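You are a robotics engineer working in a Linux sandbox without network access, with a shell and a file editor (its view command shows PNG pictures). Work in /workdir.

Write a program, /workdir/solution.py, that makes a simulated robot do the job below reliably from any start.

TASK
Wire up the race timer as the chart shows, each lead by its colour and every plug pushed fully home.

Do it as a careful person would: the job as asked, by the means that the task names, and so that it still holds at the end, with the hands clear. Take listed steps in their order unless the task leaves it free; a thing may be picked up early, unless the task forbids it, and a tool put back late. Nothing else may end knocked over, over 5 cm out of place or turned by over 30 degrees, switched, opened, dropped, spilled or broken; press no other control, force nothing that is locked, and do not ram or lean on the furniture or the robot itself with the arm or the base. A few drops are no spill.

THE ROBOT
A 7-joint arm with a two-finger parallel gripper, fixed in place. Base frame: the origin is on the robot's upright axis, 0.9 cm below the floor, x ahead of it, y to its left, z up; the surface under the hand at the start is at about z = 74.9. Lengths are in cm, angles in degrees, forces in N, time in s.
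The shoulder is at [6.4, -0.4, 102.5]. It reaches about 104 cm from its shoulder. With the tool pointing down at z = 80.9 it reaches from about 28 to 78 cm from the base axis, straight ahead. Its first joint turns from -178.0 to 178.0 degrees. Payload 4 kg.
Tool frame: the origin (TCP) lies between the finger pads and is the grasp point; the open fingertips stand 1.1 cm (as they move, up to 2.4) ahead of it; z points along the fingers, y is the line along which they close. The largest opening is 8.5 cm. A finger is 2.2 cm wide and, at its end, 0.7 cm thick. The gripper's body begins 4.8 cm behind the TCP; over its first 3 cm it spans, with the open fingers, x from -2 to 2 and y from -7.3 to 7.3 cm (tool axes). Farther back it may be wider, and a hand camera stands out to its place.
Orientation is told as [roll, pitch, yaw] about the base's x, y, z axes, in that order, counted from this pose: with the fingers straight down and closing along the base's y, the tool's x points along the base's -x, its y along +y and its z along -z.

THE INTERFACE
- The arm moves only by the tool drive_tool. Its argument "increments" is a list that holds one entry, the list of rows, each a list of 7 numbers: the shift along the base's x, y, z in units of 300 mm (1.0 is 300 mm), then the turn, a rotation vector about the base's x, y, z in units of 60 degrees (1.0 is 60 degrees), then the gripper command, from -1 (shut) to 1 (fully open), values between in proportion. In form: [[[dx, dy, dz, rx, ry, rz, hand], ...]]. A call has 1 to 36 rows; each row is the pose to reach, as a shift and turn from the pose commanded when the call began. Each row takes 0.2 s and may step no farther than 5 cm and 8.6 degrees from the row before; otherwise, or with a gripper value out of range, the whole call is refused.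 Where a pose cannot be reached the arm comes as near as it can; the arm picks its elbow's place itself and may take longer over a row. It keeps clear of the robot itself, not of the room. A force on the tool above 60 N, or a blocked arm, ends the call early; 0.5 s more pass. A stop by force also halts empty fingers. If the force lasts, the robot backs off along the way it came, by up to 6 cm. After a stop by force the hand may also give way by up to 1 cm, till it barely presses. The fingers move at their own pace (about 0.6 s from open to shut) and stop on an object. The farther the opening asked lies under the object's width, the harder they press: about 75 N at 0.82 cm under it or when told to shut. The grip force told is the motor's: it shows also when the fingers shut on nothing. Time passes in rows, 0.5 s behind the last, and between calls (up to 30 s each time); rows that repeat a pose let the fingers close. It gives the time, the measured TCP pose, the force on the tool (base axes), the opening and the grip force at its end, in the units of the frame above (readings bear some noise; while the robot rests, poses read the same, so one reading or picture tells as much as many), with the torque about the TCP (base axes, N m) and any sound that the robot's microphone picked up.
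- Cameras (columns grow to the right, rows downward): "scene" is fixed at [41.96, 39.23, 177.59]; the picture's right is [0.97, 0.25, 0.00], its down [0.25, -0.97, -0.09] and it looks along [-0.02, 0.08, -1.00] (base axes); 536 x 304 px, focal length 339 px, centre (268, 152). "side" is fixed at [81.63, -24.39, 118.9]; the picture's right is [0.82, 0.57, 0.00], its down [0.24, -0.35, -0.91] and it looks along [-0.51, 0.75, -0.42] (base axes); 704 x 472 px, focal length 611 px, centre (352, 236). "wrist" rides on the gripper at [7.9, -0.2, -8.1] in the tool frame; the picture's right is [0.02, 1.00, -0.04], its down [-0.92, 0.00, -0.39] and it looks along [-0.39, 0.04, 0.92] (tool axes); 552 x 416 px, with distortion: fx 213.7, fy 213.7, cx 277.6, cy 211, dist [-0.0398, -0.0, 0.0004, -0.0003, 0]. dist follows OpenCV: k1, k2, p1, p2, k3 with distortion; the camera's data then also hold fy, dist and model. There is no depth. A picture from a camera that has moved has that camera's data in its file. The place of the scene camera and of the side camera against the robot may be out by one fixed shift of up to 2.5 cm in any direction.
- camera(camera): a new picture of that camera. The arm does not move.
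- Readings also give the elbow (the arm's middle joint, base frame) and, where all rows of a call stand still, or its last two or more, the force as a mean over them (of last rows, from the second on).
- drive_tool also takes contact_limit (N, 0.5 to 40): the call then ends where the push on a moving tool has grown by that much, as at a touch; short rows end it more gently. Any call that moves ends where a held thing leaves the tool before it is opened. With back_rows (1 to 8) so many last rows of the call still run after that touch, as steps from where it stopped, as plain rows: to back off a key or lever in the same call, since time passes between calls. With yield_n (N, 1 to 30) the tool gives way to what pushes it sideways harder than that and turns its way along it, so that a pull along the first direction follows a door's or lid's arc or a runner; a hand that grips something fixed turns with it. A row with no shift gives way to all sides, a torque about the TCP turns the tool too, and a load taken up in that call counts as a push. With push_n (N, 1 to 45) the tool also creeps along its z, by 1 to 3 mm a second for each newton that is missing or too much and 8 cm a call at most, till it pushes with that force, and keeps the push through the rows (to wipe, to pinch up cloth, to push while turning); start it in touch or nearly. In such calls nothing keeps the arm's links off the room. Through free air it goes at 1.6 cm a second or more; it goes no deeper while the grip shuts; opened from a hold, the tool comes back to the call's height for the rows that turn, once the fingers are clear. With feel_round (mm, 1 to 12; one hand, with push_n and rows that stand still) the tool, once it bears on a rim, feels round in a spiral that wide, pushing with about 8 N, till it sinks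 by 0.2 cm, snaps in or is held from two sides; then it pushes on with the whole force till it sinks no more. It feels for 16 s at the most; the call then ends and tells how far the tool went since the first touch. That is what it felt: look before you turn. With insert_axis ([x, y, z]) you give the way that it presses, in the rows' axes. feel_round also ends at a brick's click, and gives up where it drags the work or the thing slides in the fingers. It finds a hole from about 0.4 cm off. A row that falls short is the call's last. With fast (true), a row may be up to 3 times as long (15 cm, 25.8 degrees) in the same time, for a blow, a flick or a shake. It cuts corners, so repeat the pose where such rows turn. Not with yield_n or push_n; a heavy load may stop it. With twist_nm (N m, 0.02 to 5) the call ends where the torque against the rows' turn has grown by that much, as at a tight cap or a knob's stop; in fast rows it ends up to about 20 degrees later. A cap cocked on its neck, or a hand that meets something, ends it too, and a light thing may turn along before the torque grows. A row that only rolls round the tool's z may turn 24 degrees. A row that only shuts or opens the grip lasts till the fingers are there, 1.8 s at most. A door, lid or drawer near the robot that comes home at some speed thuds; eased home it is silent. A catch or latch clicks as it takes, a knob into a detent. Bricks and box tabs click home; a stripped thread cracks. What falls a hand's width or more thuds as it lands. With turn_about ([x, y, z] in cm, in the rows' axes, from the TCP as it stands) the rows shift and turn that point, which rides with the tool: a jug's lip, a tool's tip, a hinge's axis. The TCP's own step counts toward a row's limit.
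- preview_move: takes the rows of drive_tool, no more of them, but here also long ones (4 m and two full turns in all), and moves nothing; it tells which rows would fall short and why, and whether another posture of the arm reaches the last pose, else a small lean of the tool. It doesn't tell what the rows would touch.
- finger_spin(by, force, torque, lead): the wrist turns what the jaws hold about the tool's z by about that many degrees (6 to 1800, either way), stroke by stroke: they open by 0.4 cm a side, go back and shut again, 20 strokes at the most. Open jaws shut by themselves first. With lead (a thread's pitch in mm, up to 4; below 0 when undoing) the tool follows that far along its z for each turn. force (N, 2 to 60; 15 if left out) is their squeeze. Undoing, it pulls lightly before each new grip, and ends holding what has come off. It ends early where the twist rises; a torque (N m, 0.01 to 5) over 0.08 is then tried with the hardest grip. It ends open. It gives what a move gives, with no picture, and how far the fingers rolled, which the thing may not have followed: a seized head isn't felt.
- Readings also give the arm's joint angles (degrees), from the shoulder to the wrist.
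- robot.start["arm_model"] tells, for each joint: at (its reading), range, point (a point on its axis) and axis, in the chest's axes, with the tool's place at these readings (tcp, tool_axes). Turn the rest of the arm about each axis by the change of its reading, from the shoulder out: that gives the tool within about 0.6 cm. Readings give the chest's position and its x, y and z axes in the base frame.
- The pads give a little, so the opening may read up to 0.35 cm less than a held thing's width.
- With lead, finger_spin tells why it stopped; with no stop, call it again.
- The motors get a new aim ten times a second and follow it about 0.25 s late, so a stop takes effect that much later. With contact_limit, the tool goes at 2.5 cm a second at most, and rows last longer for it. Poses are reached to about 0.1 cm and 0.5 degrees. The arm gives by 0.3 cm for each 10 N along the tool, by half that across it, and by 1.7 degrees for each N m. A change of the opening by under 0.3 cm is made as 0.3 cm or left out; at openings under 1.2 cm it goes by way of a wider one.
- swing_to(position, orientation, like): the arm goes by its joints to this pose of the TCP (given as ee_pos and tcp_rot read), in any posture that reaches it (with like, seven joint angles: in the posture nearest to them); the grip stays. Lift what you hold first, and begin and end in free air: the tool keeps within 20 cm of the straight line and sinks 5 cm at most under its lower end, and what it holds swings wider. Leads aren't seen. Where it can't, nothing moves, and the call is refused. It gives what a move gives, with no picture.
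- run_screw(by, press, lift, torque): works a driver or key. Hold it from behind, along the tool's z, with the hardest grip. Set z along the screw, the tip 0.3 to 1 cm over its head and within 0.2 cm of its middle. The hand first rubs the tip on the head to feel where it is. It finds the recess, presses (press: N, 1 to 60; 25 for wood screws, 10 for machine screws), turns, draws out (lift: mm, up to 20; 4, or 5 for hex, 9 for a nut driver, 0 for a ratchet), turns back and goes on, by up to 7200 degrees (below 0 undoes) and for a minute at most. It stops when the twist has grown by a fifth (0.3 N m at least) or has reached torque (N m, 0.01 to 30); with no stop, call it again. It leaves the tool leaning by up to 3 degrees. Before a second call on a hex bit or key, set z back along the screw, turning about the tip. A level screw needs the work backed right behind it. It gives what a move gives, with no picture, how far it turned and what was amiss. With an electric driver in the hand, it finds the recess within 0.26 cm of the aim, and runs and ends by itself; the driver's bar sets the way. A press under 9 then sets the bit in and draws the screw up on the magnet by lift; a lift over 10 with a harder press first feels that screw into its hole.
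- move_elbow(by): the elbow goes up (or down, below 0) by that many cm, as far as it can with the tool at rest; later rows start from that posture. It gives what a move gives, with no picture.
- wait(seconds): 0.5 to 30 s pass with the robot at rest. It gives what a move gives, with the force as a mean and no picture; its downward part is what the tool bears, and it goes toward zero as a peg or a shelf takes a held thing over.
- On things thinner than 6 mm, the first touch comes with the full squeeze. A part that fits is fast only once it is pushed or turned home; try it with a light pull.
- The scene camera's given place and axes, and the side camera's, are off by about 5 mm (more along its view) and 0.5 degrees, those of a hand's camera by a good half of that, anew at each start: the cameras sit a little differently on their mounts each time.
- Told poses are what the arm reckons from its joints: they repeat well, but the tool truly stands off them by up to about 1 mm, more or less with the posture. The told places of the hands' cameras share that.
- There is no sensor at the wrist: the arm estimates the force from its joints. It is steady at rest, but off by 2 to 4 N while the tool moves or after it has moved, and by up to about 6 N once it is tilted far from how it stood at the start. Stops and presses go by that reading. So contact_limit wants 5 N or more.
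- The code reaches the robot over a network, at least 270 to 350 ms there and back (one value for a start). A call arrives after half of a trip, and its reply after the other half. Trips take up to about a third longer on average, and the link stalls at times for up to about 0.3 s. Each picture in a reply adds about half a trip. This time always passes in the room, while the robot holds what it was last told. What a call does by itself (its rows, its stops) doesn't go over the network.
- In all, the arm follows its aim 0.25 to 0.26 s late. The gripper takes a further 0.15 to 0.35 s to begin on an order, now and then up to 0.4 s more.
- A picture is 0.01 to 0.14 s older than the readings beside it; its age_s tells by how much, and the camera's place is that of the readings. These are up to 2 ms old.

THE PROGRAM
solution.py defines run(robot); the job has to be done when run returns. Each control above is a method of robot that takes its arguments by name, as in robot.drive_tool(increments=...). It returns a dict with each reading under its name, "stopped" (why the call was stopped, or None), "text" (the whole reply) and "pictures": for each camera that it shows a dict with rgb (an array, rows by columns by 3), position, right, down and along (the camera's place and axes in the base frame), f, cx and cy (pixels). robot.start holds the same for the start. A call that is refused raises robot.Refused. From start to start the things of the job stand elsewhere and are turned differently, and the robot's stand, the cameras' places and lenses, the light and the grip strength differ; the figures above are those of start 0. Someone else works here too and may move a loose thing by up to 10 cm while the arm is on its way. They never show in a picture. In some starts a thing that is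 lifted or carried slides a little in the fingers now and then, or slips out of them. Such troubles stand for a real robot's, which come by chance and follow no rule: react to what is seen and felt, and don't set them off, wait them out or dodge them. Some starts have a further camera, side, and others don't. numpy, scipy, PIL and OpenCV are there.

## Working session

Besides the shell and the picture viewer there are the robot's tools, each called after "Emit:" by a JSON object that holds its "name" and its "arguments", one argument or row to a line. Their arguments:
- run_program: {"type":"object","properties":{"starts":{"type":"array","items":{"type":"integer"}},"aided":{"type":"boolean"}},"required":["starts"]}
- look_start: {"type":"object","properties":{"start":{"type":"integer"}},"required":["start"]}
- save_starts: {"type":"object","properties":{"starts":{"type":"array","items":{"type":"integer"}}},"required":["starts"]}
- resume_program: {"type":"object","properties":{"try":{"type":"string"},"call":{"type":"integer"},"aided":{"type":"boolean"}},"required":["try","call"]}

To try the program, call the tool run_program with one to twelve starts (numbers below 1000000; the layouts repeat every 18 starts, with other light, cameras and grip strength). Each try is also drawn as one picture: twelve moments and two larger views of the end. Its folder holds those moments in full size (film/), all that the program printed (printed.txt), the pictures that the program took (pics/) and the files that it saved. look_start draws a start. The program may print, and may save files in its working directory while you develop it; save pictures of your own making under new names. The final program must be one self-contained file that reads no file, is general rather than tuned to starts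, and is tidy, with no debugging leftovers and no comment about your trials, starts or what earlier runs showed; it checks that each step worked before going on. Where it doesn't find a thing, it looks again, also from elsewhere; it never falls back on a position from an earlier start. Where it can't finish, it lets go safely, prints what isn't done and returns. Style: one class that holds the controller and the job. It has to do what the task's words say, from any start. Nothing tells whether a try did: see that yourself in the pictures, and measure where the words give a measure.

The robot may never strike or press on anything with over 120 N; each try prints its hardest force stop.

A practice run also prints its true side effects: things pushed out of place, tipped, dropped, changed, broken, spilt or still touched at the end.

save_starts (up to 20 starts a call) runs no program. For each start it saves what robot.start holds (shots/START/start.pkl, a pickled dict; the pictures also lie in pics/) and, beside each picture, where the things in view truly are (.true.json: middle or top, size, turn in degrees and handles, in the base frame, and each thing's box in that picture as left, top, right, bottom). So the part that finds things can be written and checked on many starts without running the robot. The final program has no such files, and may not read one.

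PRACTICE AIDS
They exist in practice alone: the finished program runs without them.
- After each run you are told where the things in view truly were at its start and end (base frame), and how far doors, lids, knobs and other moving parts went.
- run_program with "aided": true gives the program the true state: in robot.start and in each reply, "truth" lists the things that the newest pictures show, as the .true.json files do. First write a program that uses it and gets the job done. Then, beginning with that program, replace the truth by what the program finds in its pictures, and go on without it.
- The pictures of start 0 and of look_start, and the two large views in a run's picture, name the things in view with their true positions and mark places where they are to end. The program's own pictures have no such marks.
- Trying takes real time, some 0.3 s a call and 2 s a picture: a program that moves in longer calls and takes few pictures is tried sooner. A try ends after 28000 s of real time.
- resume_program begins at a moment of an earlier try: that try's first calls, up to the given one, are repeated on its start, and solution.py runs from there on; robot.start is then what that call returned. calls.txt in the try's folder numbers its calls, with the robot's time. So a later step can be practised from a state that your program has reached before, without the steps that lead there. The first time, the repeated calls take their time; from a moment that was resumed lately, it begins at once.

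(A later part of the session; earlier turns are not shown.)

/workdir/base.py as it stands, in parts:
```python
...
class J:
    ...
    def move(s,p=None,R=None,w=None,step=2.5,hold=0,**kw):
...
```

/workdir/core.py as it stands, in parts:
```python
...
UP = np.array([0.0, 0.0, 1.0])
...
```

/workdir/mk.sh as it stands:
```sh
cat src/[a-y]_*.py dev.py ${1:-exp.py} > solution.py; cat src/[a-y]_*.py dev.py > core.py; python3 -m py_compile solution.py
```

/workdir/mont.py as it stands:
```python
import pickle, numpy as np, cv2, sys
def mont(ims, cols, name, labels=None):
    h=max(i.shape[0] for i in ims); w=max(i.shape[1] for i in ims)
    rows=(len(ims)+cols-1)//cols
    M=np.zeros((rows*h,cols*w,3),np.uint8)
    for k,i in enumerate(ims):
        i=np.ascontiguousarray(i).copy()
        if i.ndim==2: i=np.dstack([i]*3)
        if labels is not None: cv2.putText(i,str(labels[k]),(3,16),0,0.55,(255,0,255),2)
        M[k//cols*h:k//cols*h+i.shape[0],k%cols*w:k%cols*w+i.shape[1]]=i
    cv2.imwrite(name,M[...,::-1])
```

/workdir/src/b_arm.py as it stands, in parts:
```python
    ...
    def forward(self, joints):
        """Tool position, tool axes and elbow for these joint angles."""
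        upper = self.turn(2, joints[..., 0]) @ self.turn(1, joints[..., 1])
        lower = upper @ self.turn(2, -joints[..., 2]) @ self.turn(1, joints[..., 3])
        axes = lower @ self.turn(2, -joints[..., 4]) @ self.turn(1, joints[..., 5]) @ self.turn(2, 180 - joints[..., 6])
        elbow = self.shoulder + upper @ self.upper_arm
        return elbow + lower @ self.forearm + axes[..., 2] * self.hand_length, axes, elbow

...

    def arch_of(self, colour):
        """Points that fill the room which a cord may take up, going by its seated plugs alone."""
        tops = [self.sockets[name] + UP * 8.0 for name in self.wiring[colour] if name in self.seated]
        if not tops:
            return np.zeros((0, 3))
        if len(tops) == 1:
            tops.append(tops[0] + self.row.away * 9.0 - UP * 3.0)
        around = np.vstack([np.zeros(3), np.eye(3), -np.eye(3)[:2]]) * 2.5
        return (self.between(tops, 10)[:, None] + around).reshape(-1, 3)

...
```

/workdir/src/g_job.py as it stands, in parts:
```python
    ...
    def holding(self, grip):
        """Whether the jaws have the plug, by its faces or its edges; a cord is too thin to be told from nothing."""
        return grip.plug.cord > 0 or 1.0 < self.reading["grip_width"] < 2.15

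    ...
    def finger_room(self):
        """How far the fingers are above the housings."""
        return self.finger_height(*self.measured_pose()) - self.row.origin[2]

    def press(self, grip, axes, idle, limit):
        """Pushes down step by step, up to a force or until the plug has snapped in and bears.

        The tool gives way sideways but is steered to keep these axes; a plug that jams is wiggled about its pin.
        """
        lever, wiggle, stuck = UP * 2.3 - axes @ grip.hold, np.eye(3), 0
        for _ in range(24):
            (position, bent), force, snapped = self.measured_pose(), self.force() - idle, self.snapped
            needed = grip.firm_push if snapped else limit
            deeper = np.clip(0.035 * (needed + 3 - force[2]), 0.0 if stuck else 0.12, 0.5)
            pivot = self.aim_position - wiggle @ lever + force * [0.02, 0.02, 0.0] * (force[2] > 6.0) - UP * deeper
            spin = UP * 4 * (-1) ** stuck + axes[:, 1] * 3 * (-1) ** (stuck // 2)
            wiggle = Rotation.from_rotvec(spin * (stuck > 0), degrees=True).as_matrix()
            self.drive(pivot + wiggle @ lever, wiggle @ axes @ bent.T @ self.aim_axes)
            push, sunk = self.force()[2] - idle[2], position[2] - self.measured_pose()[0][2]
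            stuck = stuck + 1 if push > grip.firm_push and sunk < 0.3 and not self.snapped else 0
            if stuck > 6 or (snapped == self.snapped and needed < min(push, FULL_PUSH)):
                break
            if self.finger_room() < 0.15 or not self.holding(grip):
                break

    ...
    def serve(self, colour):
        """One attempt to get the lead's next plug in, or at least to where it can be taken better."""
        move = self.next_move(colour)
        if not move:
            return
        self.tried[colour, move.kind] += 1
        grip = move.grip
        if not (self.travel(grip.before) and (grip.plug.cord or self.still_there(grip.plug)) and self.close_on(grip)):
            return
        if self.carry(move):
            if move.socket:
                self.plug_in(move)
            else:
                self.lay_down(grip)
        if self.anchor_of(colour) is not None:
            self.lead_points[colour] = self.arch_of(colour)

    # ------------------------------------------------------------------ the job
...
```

```bash
cd /workdir && cat > t52.py <<'E'
import re,glob,sys
for d in sorted(glob.glob(sys.argv[1])):
    print(d[5:])
    for b in open(d+'/dev.txt').read().split('LOCATE ')[1:]:
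        c=b.split()[0]
        if len(sys.argv)>2 and c not in('yellow','blue'): continue
        I=re.findall(r'INSPECT \w+ \[\s*(\S+)\s+(\S+)\s+(\S+?)\s*\] az(\S+) tilt(\S+)',b)
        ch=re.search(r'CHOSEN (\w+)',b).group(1)
        l=re.search(r'(?:CHOSEN|PLAN) %s socket \w+ cost (\S+) slant (\S+).*-> at \[\s*(\S+)\s+(\S+)\s+(\S+?)\s*\] head (\S+)'%ch,b)
        fl=[k for k in ('TAKE False','STILL False','CARRY False','INSERT False','pop','CONFIRM','TRAVEL failed','DRAGG','INSPECT None') if k in b]
        print('  ',c[0],' '.join('(%.1f %.0f %.1f az%s t%s)'%(*map(float,i[:3]),*i[3:]) for i in I).ljust(34),ch,l and 'c%s s%s to %.0f,%.0f,%.0f h%s'%(l.group(1),l.group(2),*map(float,l.groups()[2:5]),l.group(6)),*fl)
E
python3 t52.py 'runs/040*'
```

```text
040_start1013
   y (14.2 20 -3.5 az122 t90)           SUPPLY c5.7/18.3 s58 to 0,26,4 h-5
   y (2.7 20 -1.8 az39 t32)             standing c1.2/25.8 s-65 to -1,17,10 h-87
   y (0.0 16 1.9 az-156 t56)            A c0.5/9.6 s65 to 0,16,4 h75
   b (16.7 -23 -3.5 az-180 t90)         DISPLAY c0.5/11.4 s72 to 6,-24,4 h10
   b (7.9 -17 -2.1 az124 t48)           D c6.9/21.2 s58 to -0,-16,4 h-80
040_start2017
   y (7.9 23 -3.4 az-158 t90)           SUPPLY c1.7/18.9 s83 to 0,26,4 h50 TRAVEL failed
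   y (7.5 21 -1.9 az131 t31)            A c7.6/12.3 s40 to -0,15,4 h55
   b (14.0 -25 -3.4 az136 t90)          DISPLAY c0.9/11.7 s78 to 6,-25,4 h5
   b (4.1 -20 -1.9 az-58 t44)           standing c3.5/28.8 s-50 to -1,-16,10 h72
   b (-3.7 -14 1.7 az-170 t40)          D c1.7/8.4 s58 to -0,-15,4 h-60
040_start3012
   b (11.4 -28 -3.5 az147 t90)          DISPLAY c1.8/11.9 s83 to 6,-26,4 h0
   b (6.2 -17 -1.8 az15 t40)            D c4.2/14.3 s50 to -0,-16,4 h-80
   y (13.4 25 -3.5 az166 t90)           SUPPLY c3.2/19.2 s88 to 0,26,4 h35
   y (5.9 22 -1.8 az93 t27)             A c13.9/19.7 s30 to -0,16,4 h80
040_start3018
   b (12.3 -23 -3.4 az-159 t90)         DISPLAY c0.9/13.6 s78 to 6,-24,4 h15
   b (1.0 -20 -2.0 az-35 t51)           standing c0.9/35.0 s-80 to -1,-19,12 h101
   b (-4.9 -16 1.6 az-139 t3)           D c3.6/7.4 s65 to -0,-16,4 h-75
   y (15.9 31 -3.4 az134 t90)           SUPPLY c6.8/17.3 s50 to 0,26,4 h0
   y (0.0 20 -2.0 az108 t45)            A c15.4/24.2 s40 to 0,16,4 h-15
040_start58
   b (13.0 -24 -3.3 az-167 t90)         DISPLAY c0.9/13.3 s78 to 6,-23,4 h20
   b (-1.1 -20 -1.4 az-46 t32)          standing c6.1/32.2 s50 to -1,-15,8 h-64
   b                                    None None
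   b (-2.0 -13 2.3 az65 t39)            D c1.4/5.5 s72 to -0,-15,4 h-40
   y (17.9 24 -3.3 az-162 t90) (15.6 16 -3.3 az162 t90) A c8.2/18.1 s78 to 0,15,4 h-5
   y (4.5 20 -2.5 az-92 t62)            standing c2.4/31.5 s65 to 1,25,11 h-60
   y (2.3 27 1.9 az169 t49)             SUPPLY c1.9/11.3 s65 to -0,26,4 h-5
040_start61
   b (7.0 -25 -3.2 az162 t90)           DISPLAY c1.7/12.0 s83 to 6,-26,4 h-5
   b (3.8 -20 -1.5 az-49 t38)           standing c3.4/29.5 s50 to 1,-15,10 h-87
   b (4.0 -20 -1.8 az-33 t46)           pull c1.8/32.2 s-50 to 8,-17,4 h81
   b (5.8 -15 -1.7 az123 t43)           standing c2.2/35.5 s-65 to 1,-15,8 h169
   b (1.3 -13 1.2 az141 t69)            D c2.6/10.1 s72 to -0,-15,4 h10
   y (12.5 20 -3.2 az-146 t90) (15.4 10 -3.2 az-150 t90) A c3.8/15.8 s83 to -0,15,4 h-10
   y (3.4 20 -2.1 az-103 t45)           SUPPLY c15.9/23.5 s65 to -0,26,4 h0 CONFIRM
   y (-1.1 25 1.9 az2 t32)              SUPPLY c6.7/10.8 s50 to 0,26,4 h-80
040_start734902
   y (9.7 30 -3.3 az-156 t90) (20.9 21 -3.3 az-122 t90) laying c0.9/26.2 s-95 to 12,16,-0 h-127
   y (4.2 31 -3.3 az179 t90) (11.6 16 -3.3 az-132 t90) A c0.9/12.7 s78 to -0,15,4 h-10
   y (5.5 26 -1.6 az20 t16)             standing c1.1/26.9 s50 to 2,25,11 h-103
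   y (1.3 26 1.7 az163 t49)             SUPPLY c2.3/8.6 s50 to 0,26,4 h-40
   b (12.7 -28 -3.3 az-172 t90)         DISPLAY c0.9/13.3 s78 to 6,-23,4 h20
   b (10.8 -17 -1.6 az76 t38)           D c7.1/14.1 s65 to 0,-15,4 h-80 INSERT False
   b (10.7 -17 -2.0 az81 t48)           D c0.4/7.7 s65 to 0,-15,4 h-80
040_start94
   b (13.0 -24 -3.3 az-167 t90) (11.0 -17 -3.3 az-165 t90) D c0.9/14.2 s78 to 0,-15,4 h35
   b (6.5 -19 -1.7 az58 t39)            DISPLAY c6.0/14.9 s58 to 2,-20,4 h70
   y (18.2 24 -3.3 az-160 t90) (15.7 16 -3.3 az162 t90) A c8.2/18.2 s78 to 0,15,4 h-5
   y (5.0 20 -2.5 az-90 t59)            standing c2.8/31.3 s50 to 1,25,11 h-56
   y (2.8 27 1.7 az163 t49)             SUPPLY c2.0/12.0 s65 to 0,26,4 h-5
```

```bash
cd /workdir && grep -n "stopped\|CONFIRM\|heard" runs/040_start61/dev.txt | cut -c1-260 | tail -14; n=$(grep -n "CHOSEN SUPPLY" runs/040_start61/dev.txt | head -1 | cut -d: -f1); sed -n "$((n+6)),$((n+75))p" runs/040_start61/dev.txt | sed 's/ q \[[^]]*\]//' | cut -c1-170
```

```text
70:  #59 drive t 132.0 [62.54, 4.98, 79.28] F [-3.4, 0.6, 27.7] g 1.41 q [-17, 79, -1, 123, 43, -101, 15]   {'heard': 'snap'}
197:  #154 drive t 389.2 [58.54, 14.46, 83.7] F [-0.5, 0.9, -0.4] g 0.68 q [-5, 45, 1, 126, 56, -52, 158]  {'contact_limit': 8} {'stopped': 'stopped in row 8: the force on the tool changed by as much as was asked'}
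249:  #196 drive t 479.5 [57.57, 13.67, 79.57] F [-5.5, -2.6, 27.6] g 1.41 q [-14, 64, 1, 125, 59, -76, 8]   {'heard': 'snap'}
311:  #241 drive t 575.1 [40.1, 38.68, 79.14] F [-4.6, -1.9, 29.2] g 1.41 q [78, 79, 1, 128, -54, -98, -22]   {'heard': 'snap'}
397:  #311 drive t 712.3 [34.18, 47.04, 79.36] F [-1.7, -3.9, 1.2] g 1.33 q [79, 58, 2, 130, -38, -68, -6]   {'stopped': 'stopped in row 3: the force on the tool passed its limit at 60 N (the readings are from after the stop)', 'stops so far': '1, the hardest 
417:CONFIRM SUPPLY False False
462:  #361 drive t 825.5 [35.2, 49.42, 80.33] F [-3.1, 0.1, 25.1] g 1.44 q [80, 77, 3, 37, 37, 101, -133]   {'heard': 'snap', 'stops so far': '1, the hardest at 60 N'}
  #268 drive t 636.8 [42.04, 44.87, 76.86] F [0.3, 0.8, 0.7] g 2.85  {'contact_limit': 9} 
  #269 drive t 638.3 [42.0, 44.86, 76.88] F [-0.8, 0.8, 0.2] g 1.98   
TAKE True 72.5
  #270 drive t 640.1 [42.01, 44.85, 79.86] F [-0.2, 0.7, -1.3] g 1.98   
  #271 swing t 643.0 [38.26, 45.33, 84.56] F [0.1, -0.1, -0.6] g 1.98 dq 3  
  #272 swing t 645.9 [36.82, 47.08, 83.28] F [1.1, -2.7, -1.7] g 1.94 dq 0  
  #273 swing t 648.2 [35.07, 47.47, 82.17] F [3.3, -2.3, -2.6] g 1.94 dq 1  
CARRY True
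  #274 photo 53
HELD photo 53 [-0.32  0.    1.65] 65.0 -> [-1.47  0.24  0.73] 45 flaw 1.26 true [-0.54  0.09  1.02] tilt 14
  #275 drive t 650.6 [35.0, 47.49, 82.04] F [2.3, -1.4, -1.7] g 1.94   
  #276 drive t 651.7 [35.01, 47.57, 81.35] F [2.2, -2.0, -1.8] g 1.94   
  #277 drive t 652.8 [35.03, 47.59, 80.84] F [2.1, -3.2, -1.3] g 1.94   
  #278 drive t 653.9 [35.01, 47.65, 80.45] F [2.1, -2.0, -0.5] g 1.94   
  #279 drive t 654.9 [35.02, 47.61, 80.45] F [0.2, -3.6, 8.5] g 1.94   
  #280 drive t 656.0 [35.01, 47.62, 80.45] F [-0.6, -5.4, 14.3] g 1.94   
PRESS 15.0 False tool-home [0.03 0.06 0.59] room 1.13
  #281 drive t 657.1 [35.02, 47.68, 80.45] F [1.0, -3.1, 0.4] g 1.94   
  #282 drive t 674.5 [35.57, 47.89, 80.45] F [-3.4, 2.1, 6.2] g 1.94  {'push_n': 12, 'feel_round': 7} {'the tool went since the first touch': [0.55, 0.2, 0.0]}
  #283 swing t 675.7 [35.53, 47.9, 80.46] F [0.1, -0.3, -1.5] g 1.94 dq 0  
  #284 drive t 676.7 [35.55, 47.94, 80.46] F [-1.3, -2.7, 4.1] g 1.94   
  #285 drive t 677.7 [35.58, 47.94, 80.45] F [-2.1, -4.7, 12.2] g 1.94   
  #286 drive t 678.8 [35.57, 47.94, 80.45] F [-2.5, -6.8, 20.4] g 1.94   
  #287 drive t 679.9 [35.44, 47.86, 80.42] F [-3.5, -7.3, 30.0] g 1.94   
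  #288 drive t 681.3 [35.73, 48.09, 80.43] F [-2.1, -5.3, 32.4] g 1.94   
  #289 drive t 682.6 [35.73, 48.11, 80.43] F [-0.6, -5.9, 38.6] g 1.94   
  #290 drive t 683.8 [35.46, 47.92, 80.4] F [-2.2, -2.1, 41.1] g 1.94   
  #291 drive t 685.1 [35.46, 48.0, 80.41] F [1.9, -4.3, 40.3] g 1.94   
  #292 drive t 686.3 [35.75, 48.14, 80.42] F [1.1, -0.1, 40.3] g 1.94   
PRESS 41.0 False tool-home [0.77 0.58 0.56] room 1.01
  #293 drive t 687.6 [35.75, 48.15, 80.42] F [0.1, 0.4, 0.8] g 1.94   
SHOULDER False
  #294 drive t 689.4 [35.76, 48.15, 80.36] F [0.9, 0.6, -0.5] g 2.09   
  #295 drive t 692.0 [34.95, 47.5, 83.57] F [-0.1, -1.5, -1.3] g 2.09  {'contact_limit': 12} 
  #296 drive t 693.4 [34.88, 47.58, 83.54] F [-0.3, -1.2, -1.1] g 0.76   
  #297 drive t 694.5 [34.88, 47.57, 83.08] F [0.2, 0.2, -1.4] g 0.76   
  #298 drive t 695.5 [34.86, 47.56, 82.54] F [-1.0, 0.2, -0.9] g 0.76   
  #299 drive t 696.7 [34.89, 47.57, 82.11] F [0.2, 0.3, -1.7] g 0.76   
  #300 drive t 697.8 [34.88, 47.57, 81.57] F [0.6, -0.3, -0.3] g 0.76   
  #301 drive t 698.8 [35.01, 47.68, 81.43] F [0.7, 0.3, 2.7] g 0.8   
  #302 drive t 699.8 [35.13, 47.75, 81.16] F [1.1, 2.0, 6.8] g 0.8   
  #303 drive t 700.9 [35.12, 47.74, 81.01] F [0.1, -1.9, 13.8] g 0.8   
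  #304 drive t 701.9 [35.07, 47.77, 80.96] F [-2.2, -3.9, 20.6] g 0.84   
  #305 drive t 703.0 [34.69, 47.89, 80.75] F [-0.3, -0.8, 25.0] g 0.87   
  #306 drive t 704.4 [35.0, 47.58, 80.53] F [-8.1, -12.7, 30.2] g 0.84   
  #307 drive t 705.8 [34.82, 47.73, 80.44] F [-6.2, -9.6, 37.2] g 0.91   
  #308 drive t 707.9 [34.43, 47.13, 79.69] F [0.0, -4.0, 26.5] g 0.95   
  #309 drive t 709.2 [34.36, 47.28, 79.77] F [-7.8, -9.1, 34.6] g 0.91   
  #310 drive t 710.2 [34.26, 47.36, 79.67] F [-1.0, -2.5, 37.3] g 0.91   
  #311 drive t 712.3 [34.18, 47.04, 79.36] F [-1.7, -3.9, 1.2] g 1.33   {'stopped': 'stopped in row 3: the force on the tool passed its limit at 60 N (the readings are fr
PRESS 41.0 False tool-home [-0.8  -0.52 -0.5 ] room -0.05
  #312 drive t 713.9 [34.2, 47.04, 79.36] F [-1.9, -4.1, 2.4] g 1.18   {'stops so far': '1, the hardest at 60 N'}
INSERT True
  #313 drive t 716.1 [34.13, 47.0, 79.41] F [0.4, 0.3, -1.6] g 2.13   {'stops so far': '1, the hardest at 60 N'}
  #314 drive t 718.6 [31.51, 45.02, 81.05] F [1.8, 0.4, -0.8] g 2.13  {'contact_limit': 8} {'stops so far': '1, the hardest at 60 N'}
  #315 drive t 719.8 [31.52, 45.03, 81.05] F [0.7, 0.7, -1.3] g 2.81   {'stops so far': '1, the hardest at 60 N'}
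  #316 photo 54
AFTER SUPPLY true body bottom - ring [-0.11 -0.12  0.62] 3
SUPPLY True t 719.8 call 316
  #317 swing t 721.9 [28.68, 42.91, 82.98] F [0.4, -1.0, -2.2] g 2.81 dq 0  {'stops so far': '1, the hardest at 60 N'}
  #318 swing t 725.4 [12.97, 60.2, 81.95] F [0.4, 0.2, -1.3] g 2.81 dq 1  {'stops so far': '1, the hardest at 60 N'}
  #319 swing t 728.9 [10.27, 63.21, 94.29] F [-0.7, 0.5, -2.3] g 2.81 dq 1  {'stops so far': '1, the hardest at 60 N'}
  #320 swing t 732.4 [23.47, 53.03, 116.59] F [-0.7, -0.3, -1.7] g 2.81 dq 0  {'stops so far': '1, the hardest at 60 N'}
  #321 swing t 734.6 [23.52, 53.97, 92.39] F [-1.1, -0.3, -0.4] g 2.81 dq 1  {'stops so far': '1, the hardest at 60 N'}
  #322 photo 55
  #323 swing t 738.8 [24.11, 44.28, 89.85] F [0.1, 0.5, -0.6] g 2.81 dq 1  {'stops so far': '1, the hardest at 60 N'}
  #324 photo 56
  #325 swing t 744.0 [35.88, 35.5, 87.16] F [-0.8, 1.7, -1.9] g 2.81 dq 1  {'stops so far': '1, the hardest at 60 N'}
  #326 photo 57
CONFIRM SUPPLY False False
```

View /workdir/runs/040_start1013/film.png

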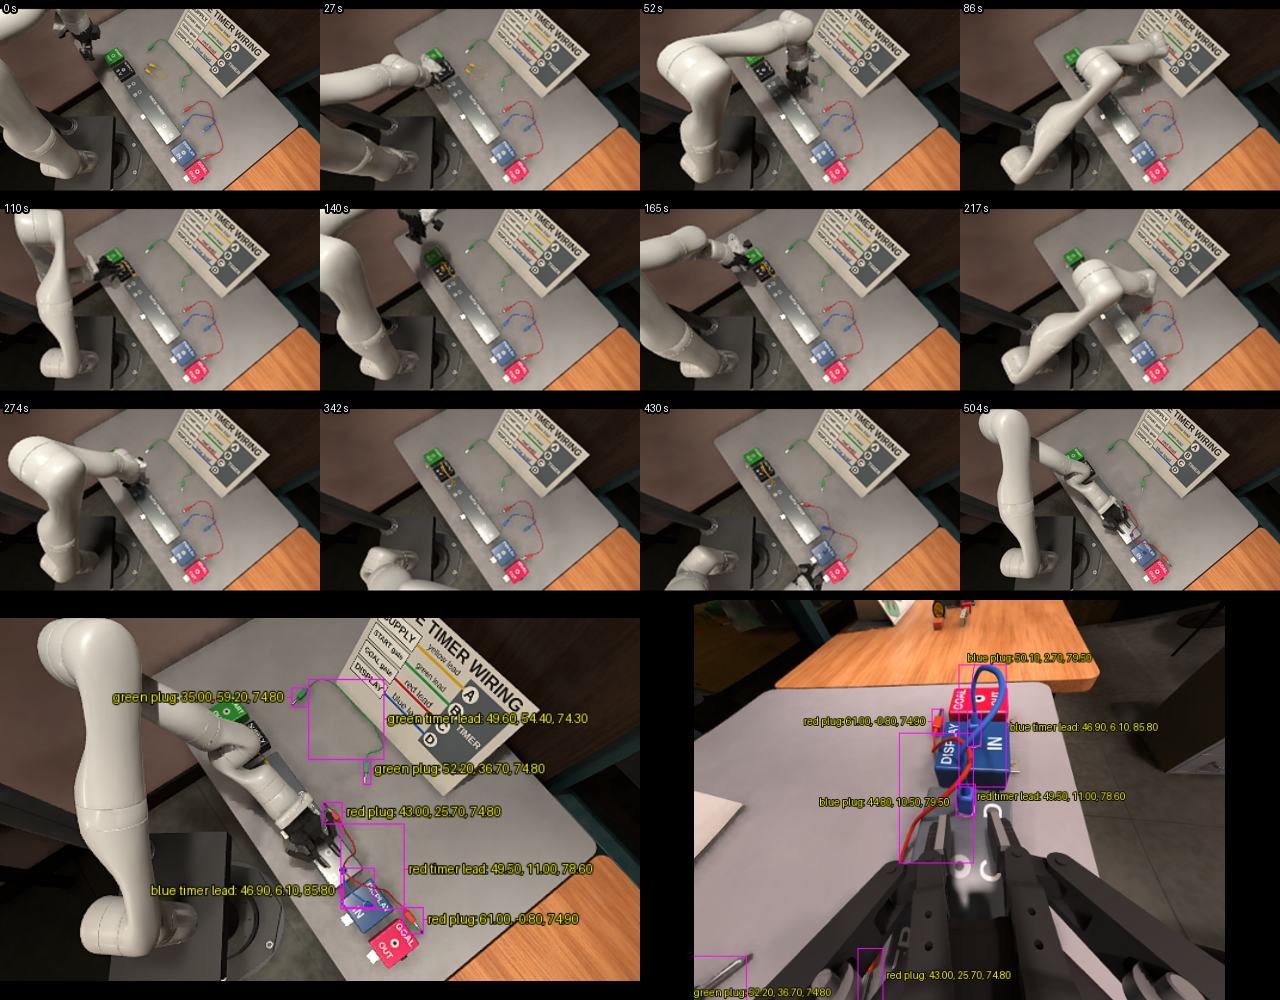

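```bash
cd /workdir && for d in runs/036* runs/037*; do awk '/^SHOULDER/{f=1} /^PRESS/&&f{printf "%s:%s ", substr($3,1,1), $NF; f=0} END{print ""}' $d/dev.txt; done; n=$(grep -n "CHOSEN D " runs/040_start734902/dev.txt | head -1 | cut -d: -f1); sed -n "$((n+4)),$((n+45))p" runs/040_start734902/dev.txt | sed 's/ q \[[^]]*\]//' | cut -c1-190; grep -A2 "LOCATE blue" runs/040_start58/dev.txt | cut -c1-150
```

```text
T:2.76 

F:3.51 T:2.93 T:3.00 T:2.95 T:2.91 T:2.92 T:2.91 
T:2.84 T:2.86 T:2.87 T:2.91 T:2.88 

  #223 photo 51
STILL True photo 51  0.14 err [-0.09  0.06 -0.03] truetilt 37
  #224 drive t 529.2 [51.59, 31.36, 77.49] F [1.2, 0.4, 0.7] g 2.76  {'contact_limit': 9} 
  #225 drive t 530.7 [51.58, 31.38, 77.48] F [1.2, 0.2, 0.6] g 1.44   
TAKE True 68.7
  #226 drive t 532.3 [51.56, 31.42, 80.52] F [1.3, 0.0, 0.0] g 1.44   
  #227 swing t 533.5 [49.0, 32.0, 82.77] F [1.9, 0.5, 0.1] g 1.44 dq 2  
  #228 swing t 535.4 [46.08, 30.08, 83.78] F [3.4, -1.0, 0.2] g 1.4 dq 2  
  #229 swing t 537.4 [41.15, 26.24, 82.77] F [2.3, -2.7, 0.0] g 1.4 dq 2  
CARRY True
  #230 photo 52
HELD photo 52 [-0.32  0.    1.65] 65.0 -> [-0.22  0.    1.72] 64 flaw 0.12 true [-0.49  0.06  2.52] tilt 22
  #231 drive t 539.3 [41.14, 26.24, 82.67] F [2.1, -2.9, 0.0] g 1.4   
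  #232 drive t 540.3 [41.18, 26.15, 82.14] F [1.3, -0.8, 1.0] g 1.4   
  #233 drive t 541.4 [41.19, 26.22, 81.66] F [2.1, 0.1, 2.2] g 1.4   
  #234 drive t 542.4 [41.15, 26.24, 81.65] F [0.6, -1.0, 12.9] g 1.4   
  #235 drive t 543.4 [41.15, 26.21, 81.65] F [0.4, -1.1, 18.0] g 1.4   
PRESS 15.0 False tool-home [ 0.01 -0.    1.55] room 2.12
  #236 drive t 544.4 [41.14, 26.22, 81.65] F [2.0, -0.9, 3.3] g 1.4   
  #237 drive t 553.6 [41.2, 25.91, 81.31] F [1.5, -1.5, 1.0] g 1.4  {'push_n': 12, 'feel_round': 7} {'stopped': 'stopped in row 6: it sank and bears again, or is held from two sides', 'the t
  #238 swing t 554.6 [41.2, 25.91, 81.31] F [1.4, -1.6, 0.6] g 1.4 dq 1  
  #239 drive t 555.7 [41.35, 25.95, 81.34] F [1.3, -2.4, 7.2] g 1.4   
  #240 drive t 556.7 [41.35, 25.95, 81.34] F [1.5, -2.1, 3.5] g 1.4   
INSERT False
  #241 drive t 558.5 [41.37, 25.9, 83.33] F [1.4, -2.4, -0.3] g 1.4   
  #242 drive t 559.5 [41.13, 26.28, 82.7] F [1.3, -2.3, -0.3] g 1.4   
  #243 photo 53
HELD photo 53 [-0.32  0.    1.65] 65.0 -> [-0.33 -0.07  1.63] 57 flaw 0.14 true [-0.36  0.01  2.43] tilt 22
  #244 drive t 561.5 [40.74, 26.61, 82.73] F [2.5, -1.8, 2.0] g 1.4   
  #245 drive t 562.5 [40.74, 26.53, 82.09] F [1.5, -1.7, 1.2] g 1.4   
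  #246 drive t 563.5 [40.74, 26.53, 81.66] F [1.4, -1.3, 6.4] g 1.4   
  #247 drive t 564.5 [40.78, 26.5, 81.67] F [0.2, -1.1, 15.9] g 1.4   
  #248 drive t 565.6 [40.78, 26.48, 81.67] F [-1.1, -1.5, 17.9] g 1.4   
PRESS 15.0 False tool-home [ 0.01 -0.06  1.57] room 2.13
  #249 drive t 566.6 [40.76, 26.5, 81.67] F [0.8, -1.0, 6.7] g 1.4   
  #250 drive t 583.6 [41.14, 25.89, 81.64] F [3.7, 3.5, 7.9] g 1.4  {'push_n': 12, 'feel_round': 7} {'the tool went since the first touch': [0.38, -0.6, -0.01]}
  #251 swing t 584.6 [41.19, 25.91, 81.63] F [0.6, -0.8, -0.1] g 1.4 dq 1  
  #252 drive t 585.8 [41.21, 25.91, 81.65] F [1.0, 0.1, 6.0] g 1.4   
  #253 drive t 586.8 [41.22, 25.91, 81.65] F [1.2, -0.3, 2.3] g 1.4   
INSERT False
  #254 drive t 588.4 [41.17, 25.93, 83.29] F [1.6, -2.9, 0.2] g 1.4   
  #255 drive t 589.4 [41.2, 26.2, 82.75] F [1.2, -1.7, 0.8] g 1.4   
LOCATE blue views 8..10 t 76.9 
     blue [ 12.98 -24.02  -3.33] az-167 tilt90 flat=1 flaw 0.22 err [-0.02 -0.01 -0.08] truetilt 90 
     blue [ 11.02 -16.55  -3.33] az-164 tilt90 flat=1 flaw 0.23 err [ 0.02  0.04 -0.08] truetilt 90
--
LOCATE blue views 15..17 t 174.6 
     blue [ -1.17 -19.75  -0.83] az-52 tilt38 flat=0 flaw 0.25 err [ 0.13 -0.16  0.71] truetilt 29
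  #77 swing t 180.5 [54.71, 23.84, 91.53] F [1.5, -2.4, -3.5] g 2.85 q [29, 56, 0, 44, 6, 102, 67] dq 0  
--
LOCATE blue views 20..29 t 300.3
CHOSEN None 
  #123 swing t 311.4 [48.88, 16.85, 93.21] F [3.5, 0.5, -1.2] g 2.8 q [27, 31, -1, 88, 10, 68, -2] dq 1  
--
LOCATE blue views 30..32 t 331.5 
     blue [ -2.02 -13.14   2.27] az60 tilt37 flat=0 flaw 0.26 err [-0.04  0.06 -0.1 ] truetilt 38
  #132 swing t 337.4 [37.39, 26.08, 101.53] F [2.6, 0.0, -1.2] g 2.8 q [40, 27, -2, 79, 2, 90, 59] dq 2  
```

```bash
cd /workdir && python3 ld.py runs/040_start58 20,21,22,23,24,25,30,31,32; sed -n '/CHOSEN standing/,/LOCATE blue views 20/p' runs/040_start58/dev.txt | head -24 | sed 's/ q \[[^]]*\]//' | cut -c1-170
```

```text
CHOSEN standing socket None cost 6.1/32.2 slant 50 hold [-0.38  0.    1.82] open 2.8 toolz [ 0.51 -0.84 -0.21] -> at [ -0.7  -15.47   8.18] head -64 legs 3
  #82 swing t 199.4 [40.14, 48.25, 83.95] F [3.6, 0.5, -3.2] g 2.85 dq 0  
  #83 swing t 202.9 [42.33, 45.85, 81.71] F [3.3, 1.8, -4.7] g 2.85 dq 1  
  #84 swing t 206.3 [37.28, 28.46, 91.2] F [7.2, 1.6, -3.2] g 2.85 dq 0  
  #85 swing t 208.0 [37.24, 28.54, 81.15] F [5.3, 1.5, -4.9] g 2.85 dq 1  
  #86 drive t 211.1 [41.25, 27.18, 80.27] F [4.6, 1.9, -5.4] g 2.85  {'contact_limit': 9} 
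  #87 drive t 212.6 [41.22, 27.2, 80.33] F [3.8, 3.1, -5.7] g 0.28   
TAKE True 25.5
  #88 drive t 214.2 [41.23, 27.25, 83.32] F [4.1, 3.0, -6.0] g 0.28   
  #89 swing t 216.2 [41.06, 28.68, 84.75] F [5.7, 2.3, -6.0] g 0.28 dq 0  
  #90 swing t 218.2 [41.15, 29.53, 86.05] F [4.4, 1.5, -2.5] g 0.28 dq 2  
  #91 swing t 220.2 [41.05, 30.18, 88.06] F [3.8, 1.3, -2.6] g 0.28 dq 1  
CARRY True
LAYDOWN
  #92 drive t 222.8 [41.19, 30.2, 85.32] F [4.4, 0.5, 3.4] g 0.28  {'contact_limit': 8} 
  #93 drive t 224.8 [41.17, 30.2, 85.33] F [2.0, 0.6, -0.6] g 7.05   
  #94 drive t 227.5 [39.09, 31.43, 88.38] F [2.6, -1.1, -2.5] g 7.08  {'contact_limit': 8} 
  #95 drive t 229.2 [39.1, 31.41, 88.36] F [2.8, -1.1, -2.5] g 2.8   
  #96 swing t 232.5 [36.2, 25.34, 83.71] F [4.7, 3.1, -4.0] g 2.8 dq 0  
  #97 photo 20
  #98 swing t 235.7 [39.93, 24.37, 89.6] F [4.1, 0.5, -3.2] g 2.8 dq 1  
  #99 photo 21
  #100 swing t 240.0 [47.66, 35.9, 94.54] F [4.2, 0.9, -3.8] g 2.8 dq 0  
  #101 swing t 243.8 [51.74, 16.1, 102.42] F [2.0, 2.1, -1.9] g 2.8 dq 0  
```

View /workdir/v/a.png

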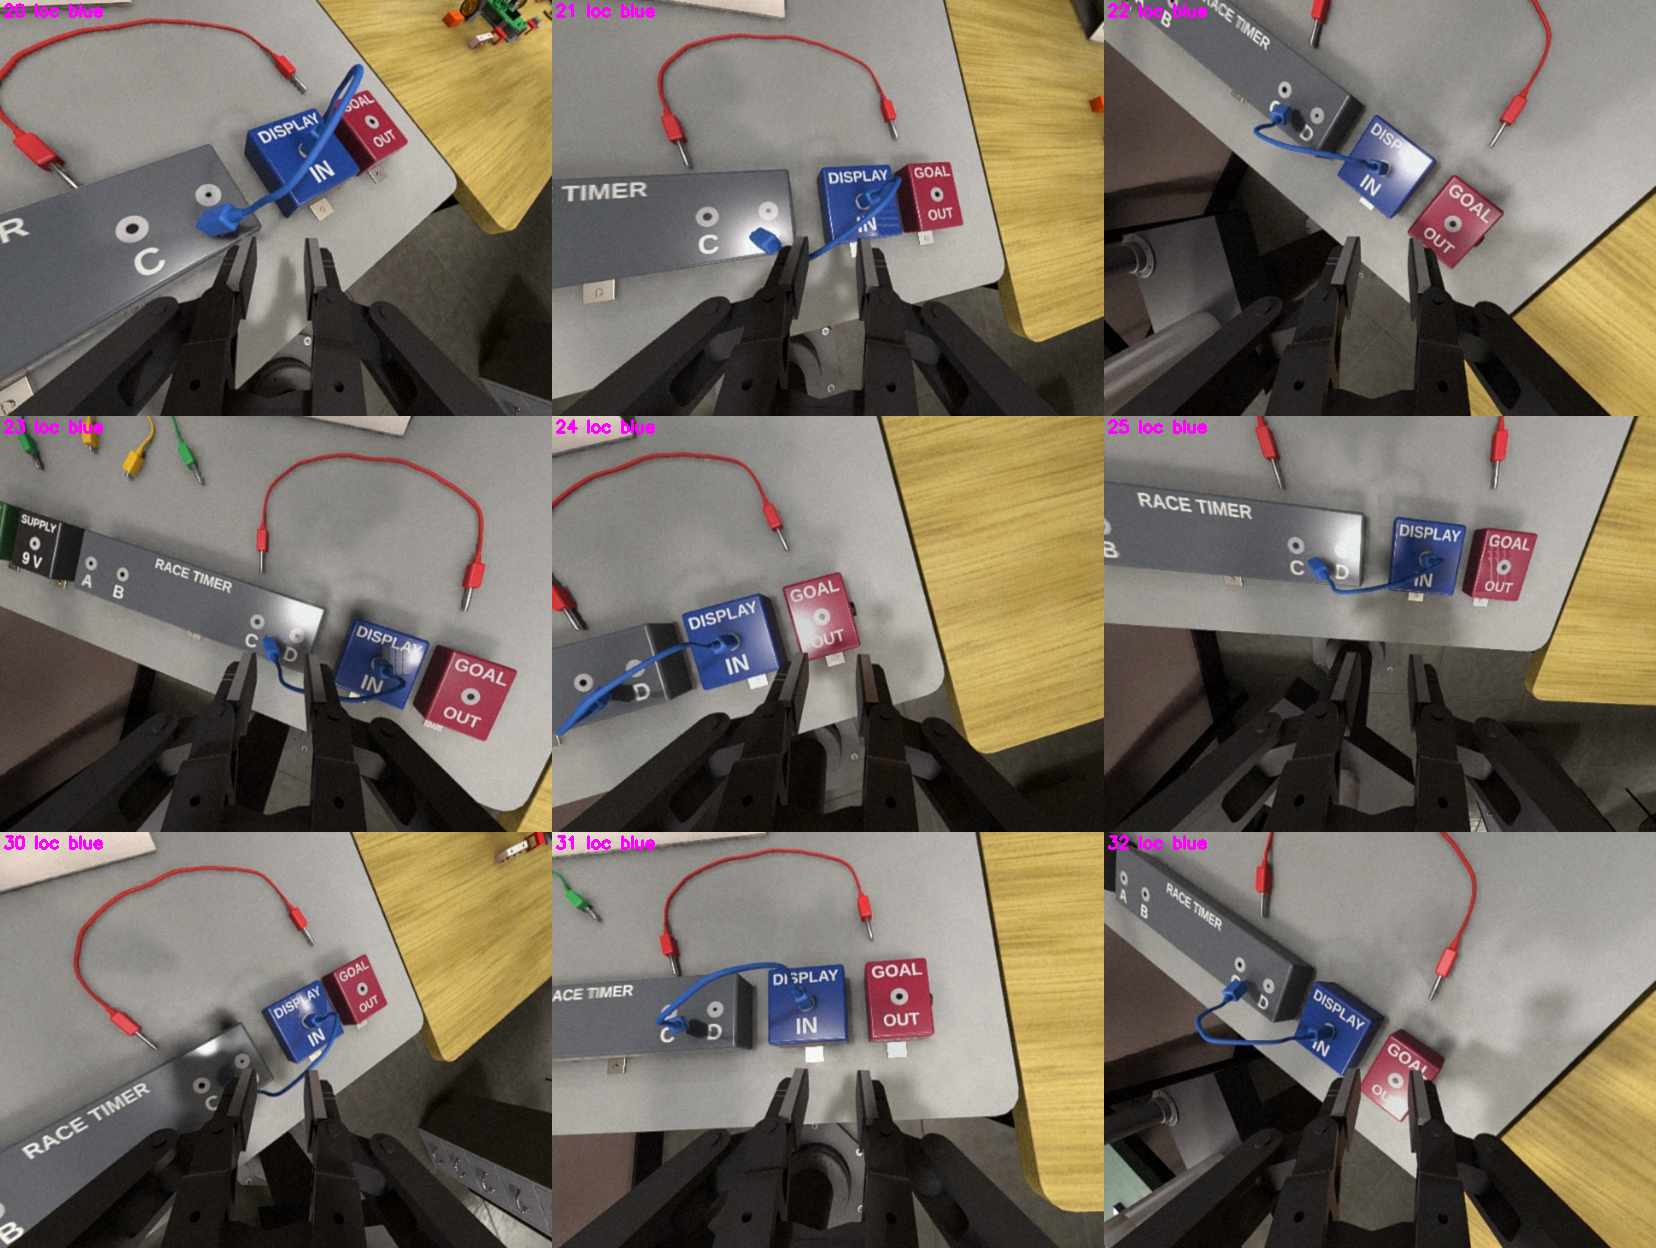

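```bash
cd /workdir && python3 - <<'E'
def sub(f,a,b):
    s=open(f).read(); assert s.count(a)==1,(f,a,s.count(a)); open(f,'w').write(s.replace(a,b))
f='src/b_arm.py'
sub(f,'''    def arch_of(self, colour):
        """Points that fill the room which a cord may take up, going by its seated plugs alone."""
''','''    def arch_of(self, colour, left_at=()):
        """Points that fill the room which a cord may take up, going by its seated plugs and where it was left."""
''')
sub(f,'''            tops.append(tops[0] + self.row.away * 9.0 - UP * 3.0)
''','''            tops = [*left_at, tops[0], tops[0] + self.row.away * 9.0 - UP * 3.0]
''')
f='src/g_job.py'
sub(f,'''            self.lead_points[colour] = self.arch_of(colour)
''','''            self.lead_points[colour] = self.arch_of(colour, [] if move.socket else self.forward(move.route[-1:])[0])
''')
sub(f,'''            if self.finger_room() < 0.15 or not self.holding(grip):
''','''            if self.finger_room() < (2.0 if grip.plug.cord else 0.15) or not self.holding(grip):
''')
E
./mk.sh; awk 'length>120' src/*.py
```

```text
(no output)
```

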